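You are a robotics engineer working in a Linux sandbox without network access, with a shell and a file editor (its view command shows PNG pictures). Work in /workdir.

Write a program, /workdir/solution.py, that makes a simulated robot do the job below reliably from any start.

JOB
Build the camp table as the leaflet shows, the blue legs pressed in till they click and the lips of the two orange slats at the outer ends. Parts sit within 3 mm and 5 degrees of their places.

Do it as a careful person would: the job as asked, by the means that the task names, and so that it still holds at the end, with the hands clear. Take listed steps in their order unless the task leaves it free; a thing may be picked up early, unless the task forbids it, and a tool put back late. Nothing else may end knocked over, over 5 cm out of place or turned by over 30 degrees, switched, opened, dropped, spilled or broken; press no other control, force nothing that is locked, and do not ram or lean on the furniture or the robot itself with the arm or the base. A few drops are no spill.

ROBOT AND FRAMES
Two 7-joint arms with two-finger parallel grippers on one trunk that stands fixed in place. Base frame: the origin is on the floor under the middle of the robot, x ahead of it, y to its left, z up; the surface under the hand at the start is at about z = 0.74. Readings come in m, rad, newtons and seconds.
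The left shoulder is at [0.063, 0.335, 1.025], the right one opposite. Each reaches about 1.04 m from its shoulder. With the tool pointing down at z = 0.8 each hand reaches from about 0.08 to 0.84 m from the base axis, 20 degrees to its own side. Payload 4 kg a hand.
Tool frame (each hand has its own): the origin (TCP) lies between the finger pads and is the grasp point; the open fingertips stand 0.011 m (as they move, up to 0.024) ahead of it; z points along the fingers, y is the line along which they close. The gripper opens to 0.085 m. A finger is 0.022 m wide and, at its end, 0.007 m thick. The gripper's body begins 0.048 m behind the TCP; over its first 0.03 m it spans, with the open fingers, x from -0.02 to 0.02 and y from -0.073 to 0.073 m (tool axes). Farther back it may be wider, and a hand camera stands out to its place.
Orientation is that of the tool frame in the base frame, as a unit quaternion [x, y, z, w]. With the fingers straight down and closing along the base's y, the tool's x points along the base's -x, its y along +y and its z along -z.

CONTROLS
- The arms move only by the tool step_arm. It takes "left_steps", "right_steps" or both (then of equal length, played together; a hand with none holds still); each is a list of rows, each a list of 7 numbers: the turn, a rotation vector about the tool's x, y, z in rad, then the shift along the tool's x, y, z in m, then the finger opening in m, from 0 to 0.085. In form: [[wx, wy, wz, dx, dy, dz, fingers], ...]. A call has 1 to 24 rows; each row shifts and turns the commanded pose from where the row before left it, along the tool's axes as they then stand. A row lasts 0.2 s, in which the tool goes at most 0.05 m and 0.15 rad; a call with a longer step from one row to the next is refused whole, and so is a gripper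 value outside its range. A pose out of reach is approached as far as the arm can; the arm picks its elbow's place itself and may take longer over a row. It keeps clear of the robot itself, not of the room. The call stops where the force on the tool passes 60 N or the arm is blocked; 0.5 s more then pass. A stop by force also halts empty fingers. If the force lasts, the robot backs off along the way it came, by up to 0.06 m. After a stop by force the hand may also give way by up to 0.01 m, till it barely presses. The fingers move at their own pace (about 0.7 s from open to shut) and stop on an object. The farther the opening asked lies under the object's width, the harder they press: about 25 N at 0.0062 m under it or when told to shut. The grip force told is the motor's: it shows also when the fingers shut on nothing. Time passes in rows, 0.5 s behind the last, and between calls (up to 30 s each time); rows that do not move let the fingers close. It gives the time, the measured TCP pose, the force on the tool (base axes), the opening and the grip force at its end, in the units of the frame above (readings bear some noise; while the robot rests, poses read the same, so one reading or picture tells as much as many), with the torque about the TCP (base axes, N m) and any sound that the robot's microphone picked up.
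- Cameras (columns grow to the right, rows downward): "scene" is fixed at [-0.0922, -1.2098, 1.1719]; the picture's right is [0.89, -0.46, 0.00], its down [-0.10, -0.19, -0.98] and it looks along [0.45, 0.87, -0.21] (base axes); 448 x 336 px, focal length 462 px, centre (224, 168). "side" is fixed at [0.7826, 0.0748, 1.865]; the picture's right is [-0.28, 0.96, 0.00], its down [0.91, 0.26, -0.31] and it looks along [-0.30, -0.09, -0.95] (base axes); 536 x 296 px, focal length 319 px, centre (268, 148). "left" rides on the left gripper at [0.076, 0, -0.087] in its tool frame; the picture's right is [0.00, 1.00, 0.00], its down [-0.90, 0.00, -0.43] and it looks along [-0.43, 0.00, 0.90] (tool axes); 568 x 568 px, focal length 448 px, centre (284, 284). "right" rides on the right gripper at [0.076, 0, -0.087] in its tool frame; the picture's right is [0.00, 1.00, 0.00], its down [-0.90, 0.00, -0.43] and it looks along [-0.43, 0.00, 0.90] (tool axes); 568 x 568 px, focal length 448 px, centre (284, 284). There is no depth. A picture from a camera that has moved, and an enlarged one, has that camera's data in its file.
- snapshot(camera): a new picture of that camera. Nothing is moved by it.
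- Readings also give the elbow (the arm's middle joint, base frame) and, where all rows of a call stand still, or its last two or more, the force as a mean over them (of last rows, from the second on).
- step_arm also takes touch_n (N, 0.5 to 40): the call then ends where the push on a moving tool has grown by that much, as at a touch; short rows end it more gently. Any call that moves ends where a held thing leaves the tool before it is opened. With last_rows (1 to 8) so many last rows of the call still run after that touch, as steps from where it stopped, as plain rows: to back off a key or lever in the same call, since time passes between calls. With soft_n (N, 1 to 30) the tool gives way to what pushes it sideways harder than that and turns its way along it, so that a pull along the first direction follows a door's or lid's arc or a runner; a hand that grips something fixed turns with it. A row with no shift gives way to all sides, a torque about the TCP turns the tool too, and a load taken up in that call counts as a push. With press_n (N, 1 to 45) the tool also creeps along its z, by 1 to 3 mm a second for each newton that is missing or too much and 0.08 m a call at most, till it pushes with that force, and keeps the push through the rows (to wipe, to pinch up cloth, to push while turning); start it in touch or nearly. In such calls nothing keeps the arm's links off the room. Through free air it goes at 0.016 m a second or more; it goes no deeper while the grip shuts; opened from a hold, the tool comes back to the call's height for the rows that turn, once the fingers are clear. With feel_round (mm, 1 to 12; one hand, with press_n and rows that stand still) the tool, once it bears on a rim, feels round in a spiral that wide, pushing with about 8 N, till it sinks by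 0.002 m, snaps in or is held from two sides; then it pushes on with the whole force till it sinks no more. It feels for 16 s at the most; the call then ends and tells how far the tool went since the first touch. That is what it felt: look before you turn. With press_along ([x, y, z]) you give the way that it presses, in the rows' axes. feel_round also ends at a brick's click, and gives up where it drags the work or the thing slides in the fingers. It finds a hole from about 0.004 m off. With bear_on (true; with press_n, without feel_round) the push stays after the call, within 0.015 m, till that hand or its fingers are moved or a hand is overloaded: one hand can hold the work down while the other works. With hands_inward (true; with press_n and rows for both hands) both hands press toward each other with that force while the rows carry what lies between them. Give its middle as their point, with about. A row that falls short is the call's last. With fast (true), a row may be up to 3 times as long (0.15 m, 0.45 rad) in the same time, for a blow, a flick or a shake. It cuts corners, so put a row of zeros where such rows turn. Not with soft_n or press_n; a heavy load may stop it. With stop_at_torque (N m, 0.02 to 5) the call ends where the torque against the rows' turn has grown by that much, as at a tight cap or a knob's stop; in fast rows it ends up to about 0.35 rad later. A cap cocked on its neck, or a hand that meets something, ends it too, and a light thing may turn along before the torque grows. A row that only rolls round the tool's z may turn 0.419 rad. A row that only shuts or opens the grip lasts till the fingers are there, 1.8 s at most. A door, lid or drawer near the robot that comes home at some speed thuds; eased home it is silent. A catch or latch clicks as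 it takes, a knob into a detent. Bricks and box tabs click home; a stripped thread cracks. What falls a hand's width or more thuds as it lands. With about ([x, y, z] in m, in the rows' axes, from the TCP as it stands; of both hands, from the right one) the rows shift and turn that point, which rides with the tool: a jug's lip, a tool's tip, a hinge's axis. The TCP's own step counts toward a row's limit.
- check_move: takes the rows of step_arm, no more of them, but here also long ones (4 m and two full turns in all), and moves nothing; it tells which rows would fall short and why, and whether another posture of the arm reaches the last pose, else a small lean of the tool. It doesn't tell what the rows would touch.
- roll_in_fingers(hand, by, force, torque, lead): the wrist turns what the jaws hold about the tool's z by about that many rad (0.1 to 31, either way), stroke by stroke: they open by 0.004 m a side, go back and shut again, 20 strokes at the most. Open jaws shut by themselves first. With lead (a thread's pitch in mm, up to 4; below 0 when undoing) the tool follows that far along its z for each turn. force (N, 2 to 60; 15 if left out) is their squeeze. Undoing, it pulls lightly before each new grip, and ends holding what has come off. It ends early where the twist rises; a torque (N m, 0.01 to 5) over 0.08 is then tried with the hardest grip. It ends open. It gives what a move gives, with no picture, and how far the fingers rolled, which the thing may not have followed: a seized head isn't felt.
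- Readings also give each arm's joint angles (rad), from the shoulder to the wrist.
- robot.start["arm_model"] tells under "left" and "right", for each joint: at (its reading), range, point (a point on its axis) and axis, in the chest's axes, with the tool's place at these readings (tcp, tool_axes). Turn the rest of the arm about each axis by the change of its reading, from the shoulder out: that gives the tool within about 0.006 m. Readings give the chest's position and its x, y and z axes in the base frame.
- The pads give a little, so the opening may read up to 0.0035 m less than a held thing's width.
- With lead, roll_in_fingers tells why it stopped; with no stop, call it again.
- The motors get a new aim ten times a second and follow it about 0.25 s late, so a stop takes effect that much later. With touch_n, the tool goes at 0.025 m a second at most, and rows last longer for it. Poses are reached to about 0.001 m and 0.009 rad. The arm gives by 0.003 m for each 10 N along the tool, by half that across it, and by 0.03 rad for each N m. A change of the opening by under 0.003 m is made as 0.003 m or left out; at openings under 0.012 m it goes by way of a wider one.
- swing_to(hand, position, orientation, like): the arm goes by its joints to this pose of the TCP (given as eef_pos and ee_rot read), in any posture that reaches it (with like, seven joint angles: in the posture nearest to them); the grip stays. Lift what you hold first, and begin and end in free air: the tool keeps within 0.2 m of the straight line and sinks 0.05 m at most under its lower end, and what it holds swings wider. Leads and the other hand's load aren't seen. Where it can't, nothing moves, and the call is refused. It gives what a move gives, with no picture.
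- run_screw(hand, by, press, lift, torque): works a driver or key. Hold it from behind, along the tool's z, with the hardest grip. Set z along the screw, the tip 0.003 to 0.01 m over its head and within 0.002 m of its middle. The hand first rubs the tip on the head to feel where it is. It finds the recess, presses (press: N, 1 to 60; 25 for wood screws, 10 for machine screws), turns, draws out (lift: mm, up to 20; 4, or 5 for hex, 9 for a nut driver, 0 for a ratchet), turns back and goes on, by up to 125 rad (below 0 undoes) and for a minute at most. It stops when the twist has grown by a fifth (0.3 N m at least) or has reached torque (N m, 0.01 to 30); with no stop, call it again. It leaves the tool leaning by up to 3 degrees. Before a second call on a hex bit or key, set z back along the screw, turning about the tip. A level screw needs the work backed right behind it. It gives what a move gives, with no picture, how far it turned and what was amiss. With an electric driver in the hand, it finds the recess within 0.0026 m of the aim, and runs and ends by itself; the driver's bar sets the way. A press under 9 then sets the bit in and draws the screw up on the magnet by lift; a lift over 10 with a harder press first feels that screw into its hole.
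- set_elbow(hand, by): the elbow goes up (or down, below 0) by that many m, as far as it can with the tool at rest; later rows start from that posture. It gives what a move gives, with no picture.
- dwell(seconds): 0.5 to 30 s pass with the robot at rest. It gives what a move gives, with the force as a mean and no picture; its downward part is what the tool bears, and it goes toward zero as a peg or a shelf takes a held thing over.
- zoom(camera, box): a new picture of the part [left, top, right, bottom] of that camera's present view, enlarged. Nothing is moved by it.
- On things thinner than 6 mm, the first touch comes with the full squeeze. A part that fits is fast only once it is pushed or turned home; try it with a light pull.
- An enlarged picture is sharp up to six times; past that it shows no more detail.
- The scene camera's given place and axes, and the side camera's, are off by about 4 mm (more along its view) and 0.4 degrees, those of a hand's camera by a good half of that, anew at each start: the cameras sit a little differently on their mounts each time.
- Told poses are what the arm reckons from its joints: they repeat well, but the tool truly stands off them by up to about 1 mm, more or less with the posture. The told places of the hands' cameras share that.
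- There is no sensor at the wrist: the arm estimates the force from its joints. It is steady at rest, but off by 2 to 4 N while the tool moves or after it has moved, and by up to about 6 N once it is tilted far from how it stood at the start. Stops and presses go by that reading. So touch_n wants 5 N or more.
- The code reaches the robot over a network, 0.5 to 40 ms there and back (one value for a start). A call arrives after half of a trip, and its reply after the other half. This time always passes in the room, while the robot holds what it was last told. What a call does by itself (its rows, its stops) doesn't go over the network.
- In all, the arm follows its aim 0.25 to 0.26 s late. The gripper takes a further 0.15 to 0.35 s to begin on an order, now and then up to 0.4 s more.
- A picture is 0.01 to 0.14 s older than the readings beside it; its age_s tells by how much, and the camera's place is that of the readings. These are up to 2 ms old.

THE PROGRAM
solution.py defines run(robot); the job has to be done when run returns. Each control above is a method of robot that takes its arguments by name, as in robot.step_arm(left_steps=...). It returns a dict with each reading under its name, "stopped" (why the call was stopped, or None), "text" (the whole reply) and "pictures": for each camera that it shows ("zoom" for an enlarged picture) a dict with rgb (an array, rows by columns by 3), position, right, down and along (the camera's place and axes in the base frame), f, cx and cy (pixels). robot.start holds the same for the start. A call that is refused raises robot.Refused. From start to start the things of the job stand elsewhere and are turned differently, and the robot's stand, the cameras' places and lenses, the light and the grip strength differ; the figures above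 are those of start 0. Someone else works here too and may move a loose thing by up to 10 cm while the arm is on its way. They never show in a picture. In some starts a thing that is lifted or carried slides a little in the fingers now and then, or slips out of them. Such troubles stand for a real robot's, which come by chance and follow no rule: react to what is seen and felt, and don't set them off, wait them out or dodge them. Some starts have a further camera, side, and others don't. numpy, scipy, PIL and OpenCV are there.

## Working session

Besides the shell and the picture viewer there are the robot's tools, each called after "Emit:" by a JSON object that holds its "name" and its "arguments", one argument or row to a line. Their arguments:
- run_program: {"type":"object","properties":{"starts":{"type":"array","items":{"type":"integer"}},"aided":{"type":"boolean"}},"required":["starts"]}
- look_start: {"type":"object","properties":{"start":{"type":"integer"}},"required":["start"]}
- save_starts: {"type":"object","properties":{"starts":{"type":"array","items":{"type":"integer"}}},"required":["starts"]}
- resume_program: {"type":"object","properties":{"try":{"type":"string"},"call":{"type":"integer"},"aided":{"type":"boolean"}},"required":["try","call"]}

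Start 0 reads:
clock: 0.0
left_eef_pos: [0.5432, 0.0076, 1.0655]
left_ee_rot: [-0.001, 1.0, 0.0, -0.001]
left_contact_force: [0.0, 0.0, 0.0]
left_torque: [0.0, 0.0, 0.0]
left_opening: 0.0851
left_finger_force: 0.1
left_joint angles: [0.536, 0.696, -0.131, 0.794, 0.082, 1.656, 2.512]
left_elbow: [0.2939, 0.1971, 1.3479]
right_eef_pos: [0.4876, -0.3946, 1.0114]
right_ee_rot: [-0.001, 1.0, 0.0, 0.001]
right_contact_force: [0.0, 0.0, 0.0]
right_torque: [0.0, 0.0, 0.0]
right_opening: 0.0851
right_finger_force: 0.0
right_joint angles: [0.447, 0.401, 0.867, 1.6, -0.316, 1.286, -2.67]
right_elbow: [0.215, -0.2639, 1.4099]
chest position: [0.0001, 0.0002, 1.0248]
chest axes: [[1.0, 0.0, 0.0], [0.0, 1.0, 0.0], [0.0, 0.0, 1.0]]
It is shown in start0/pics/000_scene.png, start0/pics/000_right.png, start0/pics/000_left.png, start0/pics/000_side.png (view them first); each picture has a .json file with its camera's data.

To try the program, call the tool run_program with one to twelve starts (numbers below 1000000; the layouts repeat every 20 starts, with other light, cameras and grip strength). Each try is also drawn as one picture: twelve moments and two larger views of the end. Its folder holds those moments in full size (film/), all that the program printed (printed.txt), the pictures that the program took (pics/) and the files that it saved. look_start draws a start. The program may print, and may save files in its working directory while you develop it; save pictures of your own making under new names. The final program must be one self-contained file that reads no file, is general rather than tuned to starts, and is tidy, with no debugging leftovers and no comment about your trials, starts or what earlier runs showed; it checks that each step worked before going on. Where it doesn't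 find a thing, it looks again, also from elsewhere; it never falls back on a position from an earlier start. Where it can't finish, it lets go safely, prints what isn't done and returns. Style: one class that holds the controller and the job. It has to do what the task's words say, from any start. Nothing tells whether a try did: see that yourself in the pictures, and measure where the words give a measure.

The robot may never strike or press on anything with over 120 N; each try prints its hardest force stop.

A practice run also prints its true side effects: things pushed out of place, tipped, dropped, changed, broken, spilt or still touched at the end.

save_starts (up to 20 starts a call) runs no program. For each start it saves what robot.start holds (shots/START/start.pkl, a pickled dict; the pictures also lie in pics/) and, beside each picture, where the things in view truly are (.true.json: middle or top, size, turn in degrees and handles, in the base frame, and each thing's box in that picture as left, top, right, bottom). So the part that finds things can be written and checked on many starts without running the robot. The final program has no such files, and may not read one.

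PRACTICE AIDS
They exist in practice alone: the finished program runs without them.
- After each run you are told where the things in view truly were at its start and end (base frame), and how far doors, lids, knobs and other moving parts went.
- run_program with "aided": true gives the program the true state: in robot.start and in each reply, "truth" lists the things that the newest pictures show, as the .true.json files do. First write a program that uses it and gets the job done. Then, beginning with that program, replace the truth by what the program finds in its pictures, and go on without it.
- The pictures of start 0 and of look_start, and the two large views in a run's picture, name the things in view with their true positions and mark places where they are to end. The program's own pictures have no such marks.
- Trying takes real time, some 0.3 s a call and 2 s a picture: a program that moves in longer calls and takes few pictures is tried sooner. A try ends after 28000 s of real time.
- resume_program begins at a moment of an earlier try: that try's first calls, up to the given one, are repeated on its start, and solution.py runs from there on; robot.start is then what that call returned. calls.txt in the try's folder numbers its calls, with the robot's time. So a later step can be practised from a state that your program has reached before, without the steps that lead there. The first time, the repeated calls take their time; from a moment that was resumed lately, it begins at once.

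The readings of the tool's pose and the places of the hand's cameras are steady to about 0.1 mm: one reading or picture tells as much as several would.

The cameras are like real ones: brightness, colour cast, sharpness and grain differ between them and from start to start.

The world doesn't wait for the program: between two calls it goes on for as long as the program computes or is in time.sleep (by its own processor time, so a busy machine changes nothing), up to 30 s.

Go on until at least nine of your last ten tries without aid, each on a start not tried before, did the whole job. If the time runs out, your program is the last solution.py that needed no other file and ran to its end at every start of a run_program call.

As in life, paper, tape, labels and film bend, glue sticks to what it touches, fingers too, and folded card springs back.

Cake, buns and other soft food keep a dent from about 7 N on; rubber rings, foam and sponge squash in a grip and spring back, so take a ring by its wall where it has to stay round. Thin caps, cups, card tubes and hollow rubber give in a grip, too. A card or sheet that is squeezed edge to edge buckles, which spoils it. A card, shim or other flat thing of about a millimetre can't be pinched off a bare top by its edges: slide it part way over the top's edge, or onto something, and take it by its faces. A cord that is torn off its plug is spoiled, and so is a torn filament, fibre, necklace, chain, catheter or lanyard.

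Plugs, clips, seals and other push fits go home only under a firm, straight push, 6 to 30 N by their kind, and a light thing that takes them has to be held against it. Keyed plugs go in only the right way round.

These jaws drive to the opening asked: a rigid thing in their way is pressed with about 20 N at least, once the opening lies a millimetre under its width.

```bash
cd /workdir; ls -laR . | head -50; cat start0/pics/*.json; nproc; free -g; python3 -V; python3 -c "import cv2, scipy, numpy; print(cv2.__version__, scipy.__version__, numpy.__version__)"
```

```text
.:
total 16
drwxr-xr-x  4 agent agent 4096 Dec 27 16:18 .
drwxr-xr-x 22 root  root  4096 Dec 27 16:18 ..
drwxr-xr-x  2 agent agent 4096 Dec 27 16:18 pics
drwxr-xr-x  3 agent agent 4096 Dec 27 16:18 start0

./pics:
total 8
drwxr-xr-x 2 agent agent 4096 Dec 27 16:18 .
drwxr-xr-x 4 agent agent 4096 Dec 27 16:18 ..

./start0:
total 12
drwxr-xr-x 3 agent agent 4096 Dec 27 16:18 .
drwxr-xr-x 4 agent agent 4096 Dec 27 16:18 ..
drwxr-xr-x 2 agent agent 4096 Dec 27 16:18 pics

./start0/pics:
total 1512
drwxr-xr-x 2 agent agent   4096 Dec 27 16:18 .
drwxr-xr-x 3 agent agent   4096 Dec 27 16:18 ..
-rw-r--r-- 1 agent agent    190 Jan  1  1970 000_left.json
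-rw-r--r-- 1 agent agent 499095 Jan  1  1970 000_left.png
-rw-r--r-- 1 agent agent    196 Jan  1  1970 000_right.json
-rw-r--r-- 1 agent agent 491136 Jan  1  1970 000_right.png
-rw-r--r-- 1 agent agent    200 Jan  1  1970 000_scene.json
-rw-r--r-- 1 agent agent 250337 Jan  1  1970 000_scene.png
-rw-r--r-- 1 agent agent    197 Jan  1  1970 000_side.json
-rw-r--r-- 1 agent agent 278392 Jan  1  1970 000_side.png
{"position": [0.4681, 0.008, 1.1533], "right": [-0.0017, 1.0, 0.001], "down": [0.903, 0.001, 0.4297], "along": [0.4297, 0.0016, -0.903], "f": 448.1, "cx": 284.0, "cy": 284.0, "age_s": 0.018}{"position": [0.4115, -0.3952, 1.0977], "right": [-0.0024, 1.0, 0.0009], "down": [0.9011, 0.0018, 0.4336], "along": [0.4336, 0.0017, -0.9011], "f": 448.1, "cx": 284.0, "cy": 284.0, "age_s": 0.018}{"position": [-0.0922, -1.2098, 1.1719], "right": [0.8869, -0.4619, 0.0], "down": [-0.0981, -0.1884, -0.9772], "along": [0.4513, 0.8667, -0.2124], "f": 461.6, "cx": 224.0, "cy": 168.0, "age_s": 0.066}{"position": [0.7826, 0.0748, 1.865], "right": [-0.2759, 0.9612, 0.0], "down": [0.9137, 0.2623, -0.3105], "along": [-0.2984, -0.0857, -0.9506], "f": 318.6, "cx": 268.0, "cy": 148.0, "age_s": 0.087}2
               total        used        free      shared  buff/cache   available
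Mem:               3           0           3           0           0           3
Swap:              0           0           0
Python 3.13.15
4.12.0 1.16.1 2.3.5
```

View /workdir/start0/pics/000_scene.png

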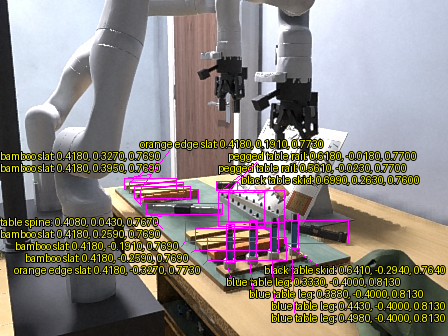

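View /workdir/start0/pics/000_right.png

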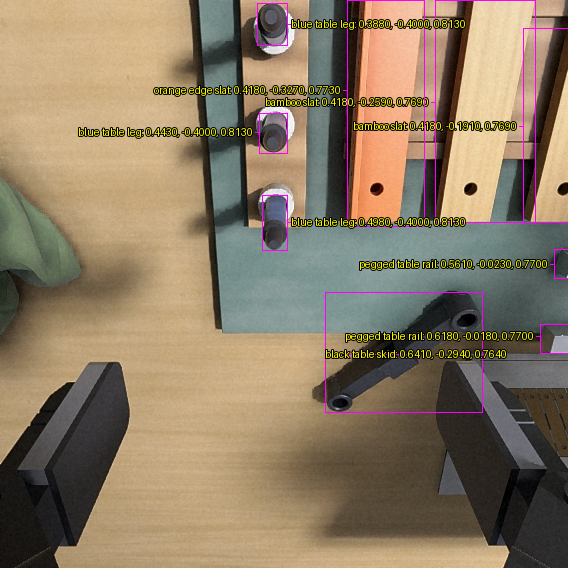

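View /workdir/start0/pics/000_left.png

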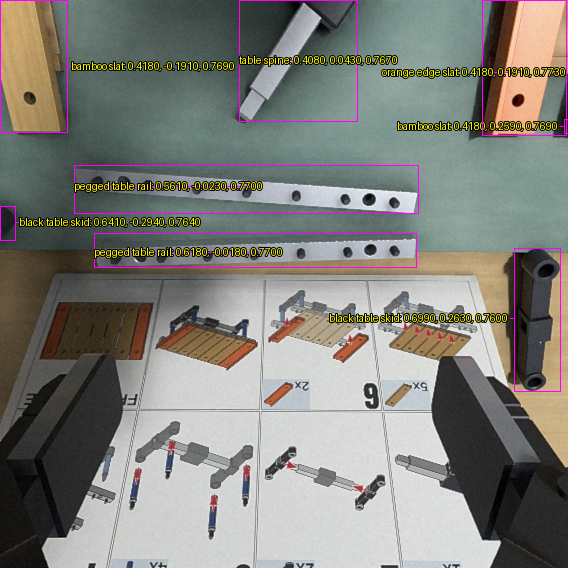

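View /workdir/start0/pics/000_side.png

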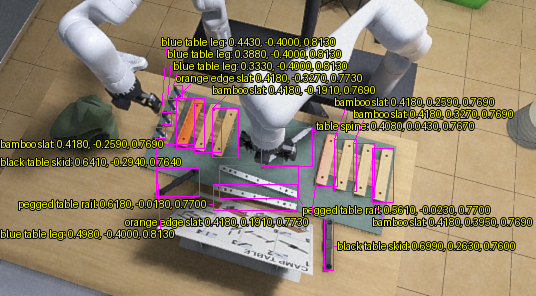

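Emit:
{"name": "save_starts", "arguments": {
  "starts": [0,1,2,3,4,5,6,7,8,9,10,11,12,13,14,15,16,17,18,19]
}}

```text
shots/0: start.pkl, pics/000_scene.true.json, pics/000_right.true.json, pics/000_left.true.json, pics/000_side.true.json
shots/1: start.pkl, pics/000_scene.true.json, pics/000_right.true.json, pics/000_left.true.json, pics/000_side.true.json
shots/2: start.pkl, pics/000_scene.true.json, pics/000_right.true.json, pics/000_left.true.json, pics/000_side.true.json
shots/3: start.pkl, pics/000_scene.true.json, pics/000_right.true.json, pics/000_left.true.json, pics/000_side.true.json
shots/4: start.pkl, pics/000_scene.true.json, pics/000_right.true.json, pics/000_left.true.json, pics/000_side.true.json
shots/5: start.pkl, pics/000_scene.true.json, pics/000_right.true.json, pics/000_left.true.json, pics/000_side.true.json
shots/6: start.pkl, pics/000_scene.true.json, pics/000_right.true.json, pics/000_left.true.json, pics/000_side.true.json
shots/7: start.pkl, pics/000_scene.true.json, pics/000_right.true.json, pics/000_left.true.json, pics/000_side.true.json
shots/8: start.pkl, pics/000_scene.true.json, pics/000_right.true.json, pics/000_left.true.json, pics/000_side.true.json
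shots/9: start.pkl, pics/000_scene.true.json, pics/000_right.true.json, pics/000_left.true.json, pics/000_side.true.json
shots/10: start.pkl, pics/000_scene.true.json, pics/000_right.true.json, pics/000_left.true.json, pics/000_side.true.json
shots/11: start.pkl, pics/000_scene.true.json, pics/000_right.true.json, pics/000_left.true.json, pics/000_side.true.json
shots/12: start.pkl, pics/000_scene.true.json, pics/000_right.true.json, pics/000_left.true.json, pics/000_side.true.json
shots/13: start.pkl, pics/000_scene.true.json, pics/000_right.true.json, pics/000_left.true.json, pics/000_side.true.json
shots/14: start.pkl, pics/000_scene.true.json, pics/000_right.true.json, pics/000_left.true.json, pics/000_side.true.json
shots/15: start.pkl, pics/000_scene.true.json, pics/000_right.true.json, pics/000_left.true.json, pics/000_side.true.json
shots/16: start.pkl, pics/000_scene.true.json, pics/000_right.true.json, pics/000_left.true.json, pics/000_side.true.json
shots/17: start.pkl, pics/000_scene.true.json, pics/000_right.true.json, pics/000_left.true.json, pics/000_side.true.json
shots/18: start.pkl, pics/000_scene.true.json, pics/000_right.true.json, pics/000_left.true.json, pics/000_side.true.json
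shots/19: start.pkl, pics/000_scene.true.json, pics/000_right.true.json, pics/000_left.true.json, pics/000_side.true.json
```

```bash
cd /workdir; ls -R shots | head -40
```

```text
shots:
0
1
10
11
12
13
14
15
16
17
18
19
2
3
4
5
6
7
8
9

shots/0:
pics
start.pkl

shots/0/pics:
000_left.json
000_left.png
000_left.true.json
000_right.json
000_right.png
000_right.true.json
000_scene.json
000_scene.png
000_scene.true.json
000_side.json
000_side.png
000_side.true.json
```

```bash
cd /workdir; cat shots/0/pics/000_side.true.json; echo; python3 -c "
import pickle
s=pickle.load(open('shots/0/start.pkl','rb'))
for k,v in s.items():
    if k=='pictures':
        for c,p in v.items(): print(c,{a:(b if a!='rgb' else b.shape) for a,b in p.items()})
    else: print(k,':',v)
"
```

```text
{"time_s": 0.0, "things": [{"name": "table spine", "centre": [0.408, 0.043, 0.767], "size": [0.232, 0.044, 0.024], "yaw": -36.0, "tilt": 0, "foot_top_z": [0.755, 0.779], "box": [261, 127, 312, 166]}, {"name": "black table skid", "centre": [0.699, 0.263, 0.76], "size": [0.024, 0.164, 0.024], "yaw": -78.0, "tilt": 6, "foot_top_z": [0.74, 0.78], "box": [324, 219, 333, 270]}, {"name": "pegged table rail", "centre": [0.561, -0.023, 0.77], "size": [0.292, 0.018, 0.03], "yaw": -94.0, "tilt": 0, "foot_top_z": [0.755, 0.785], "box": [219, 165, 298, 198]}, {"name": "black table skid", "centre": [0.641, -0.294, 0.764], "size": [0.024, 0.164, 0.024], "yaw": 48.0, "tilt": 11, "foot_top_z": [0.739, 0.788], "box": [156, 168, 199, 196]}, {"name": "pegged table rail", "centre": [0.618, -0.018, 0.77], "size": [0.292, 0.018, 0.03], "yaw": -88.0, "tilt": 0, "foot_top_z": [0.755, 0.785], "box": [213, 184, 297, 210]}, {"name": "bamboo slat", "centre": [0.418, 0.395, 0.769], "size": [0.038, 0.19, 0.012], "yaw": -90.0,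 "tilt": 0, "foot_top_z": [0.763, 0.775], "box": [372, 148, 393, 202]}, {"name": "bamboo slat", "centre": [0.418, 0.327, 0.769], "size": [0.038, 0.19, 0.012], "yaw": -90.0, "tilt": 0, "foot_top_z": [0.763, 0.775], "box": [353, 143, 374, 197]}, {"name": "bamboo slat", "centre": [0.418, 0.259, 0.769], "size": [0.038, 0.19, 0.012], "yaw": -90.0, "tilt": 0, "foot_top_z": [0.763, 0.775], "box": [334, 139, 356, 191]}, {"name": "bamboo slat", "centre": [0.418, -0.191, 0.769], "size": [0.038, 0.19, 0.012], "yaw": -90.0, "tilt": 0, "foot_top_z": [0.763, 0.775], "box": [212, 108, 238, 157]}, {"name": "bamboo slat", "centre": [0.418, -0.259, 0.769], "size": [0.038, 0.19, 0.012], "yaw": -90.0, "tilt": 0, "foot_top_z": [0.763, 0.775], "box": [194, 103, 221, 152]}, {"name": "orange edge slat", "centre": [0.418, 0.191, 0.773], "size": [0.038, 0.19, 0.021], "yaw": -90.0, "tilt": 0, "foot_top_z": [0.763, 0.784], "box": [315, 133, 337, 186]}, {"name": "orange edge slat", "centre": [0.418, -0.327, 0.773], "size": [0.038, 0.19, 0.021], "yaw": -90.0, "tilt": 0, "foot_top_z": [0.763, 0.784], "box": [176, 98, 204, 148]}, {"name": "blue table leg", "centre": [0.333, -0.4, 0.813], "size": [0.015, 0.015, 0.097], "yaw": -90.0, "tilt": 0, "foot_top_z": [0.765, 0.862], "box": [173, 85, 182, 98]}, {"name": "blue table leg", "centre": [0.388, -0.4, 0.813], "size": [0.015, 0.015, 0.097], "yaw": -90.0, "tilt": 0, "foot_top_z": [0.765, 0.862], "box": [167, 99, 176, 111]}, {"name": "blue table leg", "centre": [0.443, -0.4, 0.813], "size": [0.015, 0.015, 0.097], "yaw": -90.0, "tilt": 0, "foot_top_z": [0.765, 0.862], "box": [161, 112, 171, 124]}, {"name": "blue table leg", "centre": [0.498, -0.4, 0.813], "size": [0.015, 0.015, 0.097], "yaw": -90.0, "tilt": 0, "foot_top_z": [0.765, 0.862], "box": [155, 127,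 165, 138]}]}
stopped : None
text : clock: 0.0
left_eef_pos: [0.5432, 0.0076, 1.0655]
left_ee_rot: [-0.001, 1.0, 0.0, -0.001]
left_contact_force: [0.0, 0.0, 0.0]
left_torque: [0.0, 0.0, 0.0]
left_opening: 0.0851
left_finger_force: 0.1
left_joint angles: [0.536, 0.696, -0.131, 0.794, 0.082, 1.656, 2.512]
left_elbow: [0.2939, 0.1971, 1.3479]
right_eef_pos: [0.4876, -0.3946, 1.0114]
right_ee_rot: [-0.001, 1.0, 0.0, 0.001]
right_contact_force: [0.0, 0.0, 0.0]
right_torque: [0.0, 0.0, 0.0]
right_opening: 0.0851
right_finger_force: 0.0
right_joint angles: [0.447, 0.401, 0.867, 1.6, -0.316, 1.286, -2.67]
right_elbow: [0.215, -0.2639, 1.4099]
chest position: [0.0001, 0.0002, 1.0248]
chest axes: [[1.0, 0.0, 0.0], [0.0, 1.0, 0.0], [0.0, 0.0, 1.0]]
clock : 0.0
left_eef_pos : [0.5432, 0.0076, 1.0655]
left_ee_rot : [-0.001, 1.0, 0.0, -0.001]
left_contact_force : [0.0, 0.0, 0.0]
left_torque : [0.0, 0.0, 0.0]
left_opening : 0.0851
left_finger_force : 0.1
left_joint angles : [0.536, 0.696, -0.131, 0.794, 0.082, 1.656, 2.512]
left_elbow : [0.2939, 0.1971, 1.3479]
right_eef_pos : [0.4876, -0.3946, 1.0114]
right_ee_rot : [-0.001, 1.0, 0.0, 0.001]
right_contact_force : [0.0, 0.0, 0.0]
right_torque : [0.0, 0.0, 0.0]
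right_opening : 0.0851
right_finger_force : 0.0
right_joint angles : [0.447, 0.401, 0.867, 1.6, -0.316, 1.286, -2.67]
right_elbow : [0.215, -0.2639, 1.4099]
chest position : [0.0001, 0.0002, 1.0248]
chest axes : [[1.0, 0.0, 0.0], [0.0, 1.0, 0.0], [0.0, 0.0, 1.0]]
scene {'position': array([-0.0922, -1.2098,  1.1719]), 'right': array([ 0.8869, -0.4619,  0.    ]), 'down': array([-0.0981, -0.1884, -0.9772]), 'along': array([ 0.4513,  0.8667, -0.2124]), 'f': 461.6, 'cx': 224.0, 'cy': 168.0, 'age_s': 0.066, 'rgb': (336, 448, 3)}
right {'position': array([ 0.4115, -0.3952,  1.0977]), 'right': array([-2.4e-03,  1.0e+00,  9.0e-04]), 'down': array([0.9011, 0.0018, 0.4336]), 'along': array([ 0.4336,  0.0017, -0.9011]), 'f': 448.1, 'cx': 284.0, 'cy': 284.0, 'age_s': 0.018, 'rgb': (568, 568, 3)}
left {'position': array([0.4681, 0.008 , 1.1533]), 'right': array([-0.0017,  1.    ,  0.001 ]), 'down': array([0.903 , 0.001 , 0.4297]), 'along': array([ 0.4297,  0.0016, -0.903 ]), 'f': 448.1, 'cx': 284.0, 'cy': 284.0, 'age_s': 0.018, 'rgb': (568, 568, 3)}
side {'position': array([0.7826, 0.0748, 1.865 ]), 'right': array([-0.2759,  0.9612,  0.    ]), 'down': array([ 0.9137,  0.2623, -0.3105]), 'along': array([-0.2984, -0.0857, -0.9506]), 'f': 318.6, 'cx': 268.0, 'cy': 148.0, 'age_s': 0.087, 'rgb': (296, 536, 3)}
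arm_model : {'left': {'at': [0.53512, 0.69656, -0.1302, 0.7936, 0.08273, 1.65684, 2.51205], 'range': [[-3.05433, 3.05433], [-2.19911, 2.19911], [-3.05433, 3.05433], [0.03491, 2.53073], [-3.05433, 3.05433], [-2.04204, 2.04204], [-3.05433, 3.05433]], 'point': [[0.06, 0.33, -0.1284], [0.0627, 0.3346, 0.0], [0.1821, 0.2713, 0.1614], [0.2945, 0.1973, 0.3233], [0.4587, 0.0701, 0.3414], [0.544, 0.008, 0.3503], [0.5436, 0.0078, 0.1828]], 'axis': [[0.0, 0.0, -1.0], [0.51, 0.8602, 0.0], [0.5519, -0.3272, 0.767], [0.5914, 0.8021, -0.0833], [0.8062, -0.5856, 0.0843], [0.5878, 0.809, -0.001], [-0.0018, 0.0001, -1.0]], 'slides': [False, False, False, False, False, False, False], 'tcp': [0.5433, 0.0078, 0.0408], 'tool_axes': [[-1.0, -0.0013, 0.0018], [-0.0013, 1.0, 0.0001], [-0.0018, 0.0001, -1.0]]}, 'right': {'at': [0.44768, 0.40073, 0.86778, 1.59994, -0.3159, 1.28613, -2.66948], 'range': [[-3.05433, 3.05433], [-2.19911, 2.19911], [-3.05433, 3.05433], [0.03491, 2.53073], [-3.05433, 3.05433], [-2.04204, 2.04204], [-3.05433, 3.05433]], 'point': [[0.06, -0.33, -0.1284], [0.0623, -0.3348, 0.0], [0.1391, -0.3051, 0.1937], [0.2153, -0.2639, 0.3855], [0.396, -0.3489, 0.3255], [0.4868, -0.3948, 0.296], [0.4872, -0.3946, 0.1285]], 'axis': [[0.0, 0.0, 1.0], [-0.4329, 0.9015, 0.0], [-0.3516, -0.1688, -0.9208], [0.3534, 0.8869, -0.2975], [-0.8563, 0.4347, 0.2789], [0.4529, 0.8916, 0.0009], [-0.0022, 0.0001, 1.0]], 'slides': [False, False, False, False, False, False, False], 'tcp': [0.4876, -0.3946, -0.0135], 'tool_axes': [[-1.0, -0.002, -0.0022], [-0.002, 1.0, -0.0001], [0.0022, -0.0001, -1.0]]}}
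```

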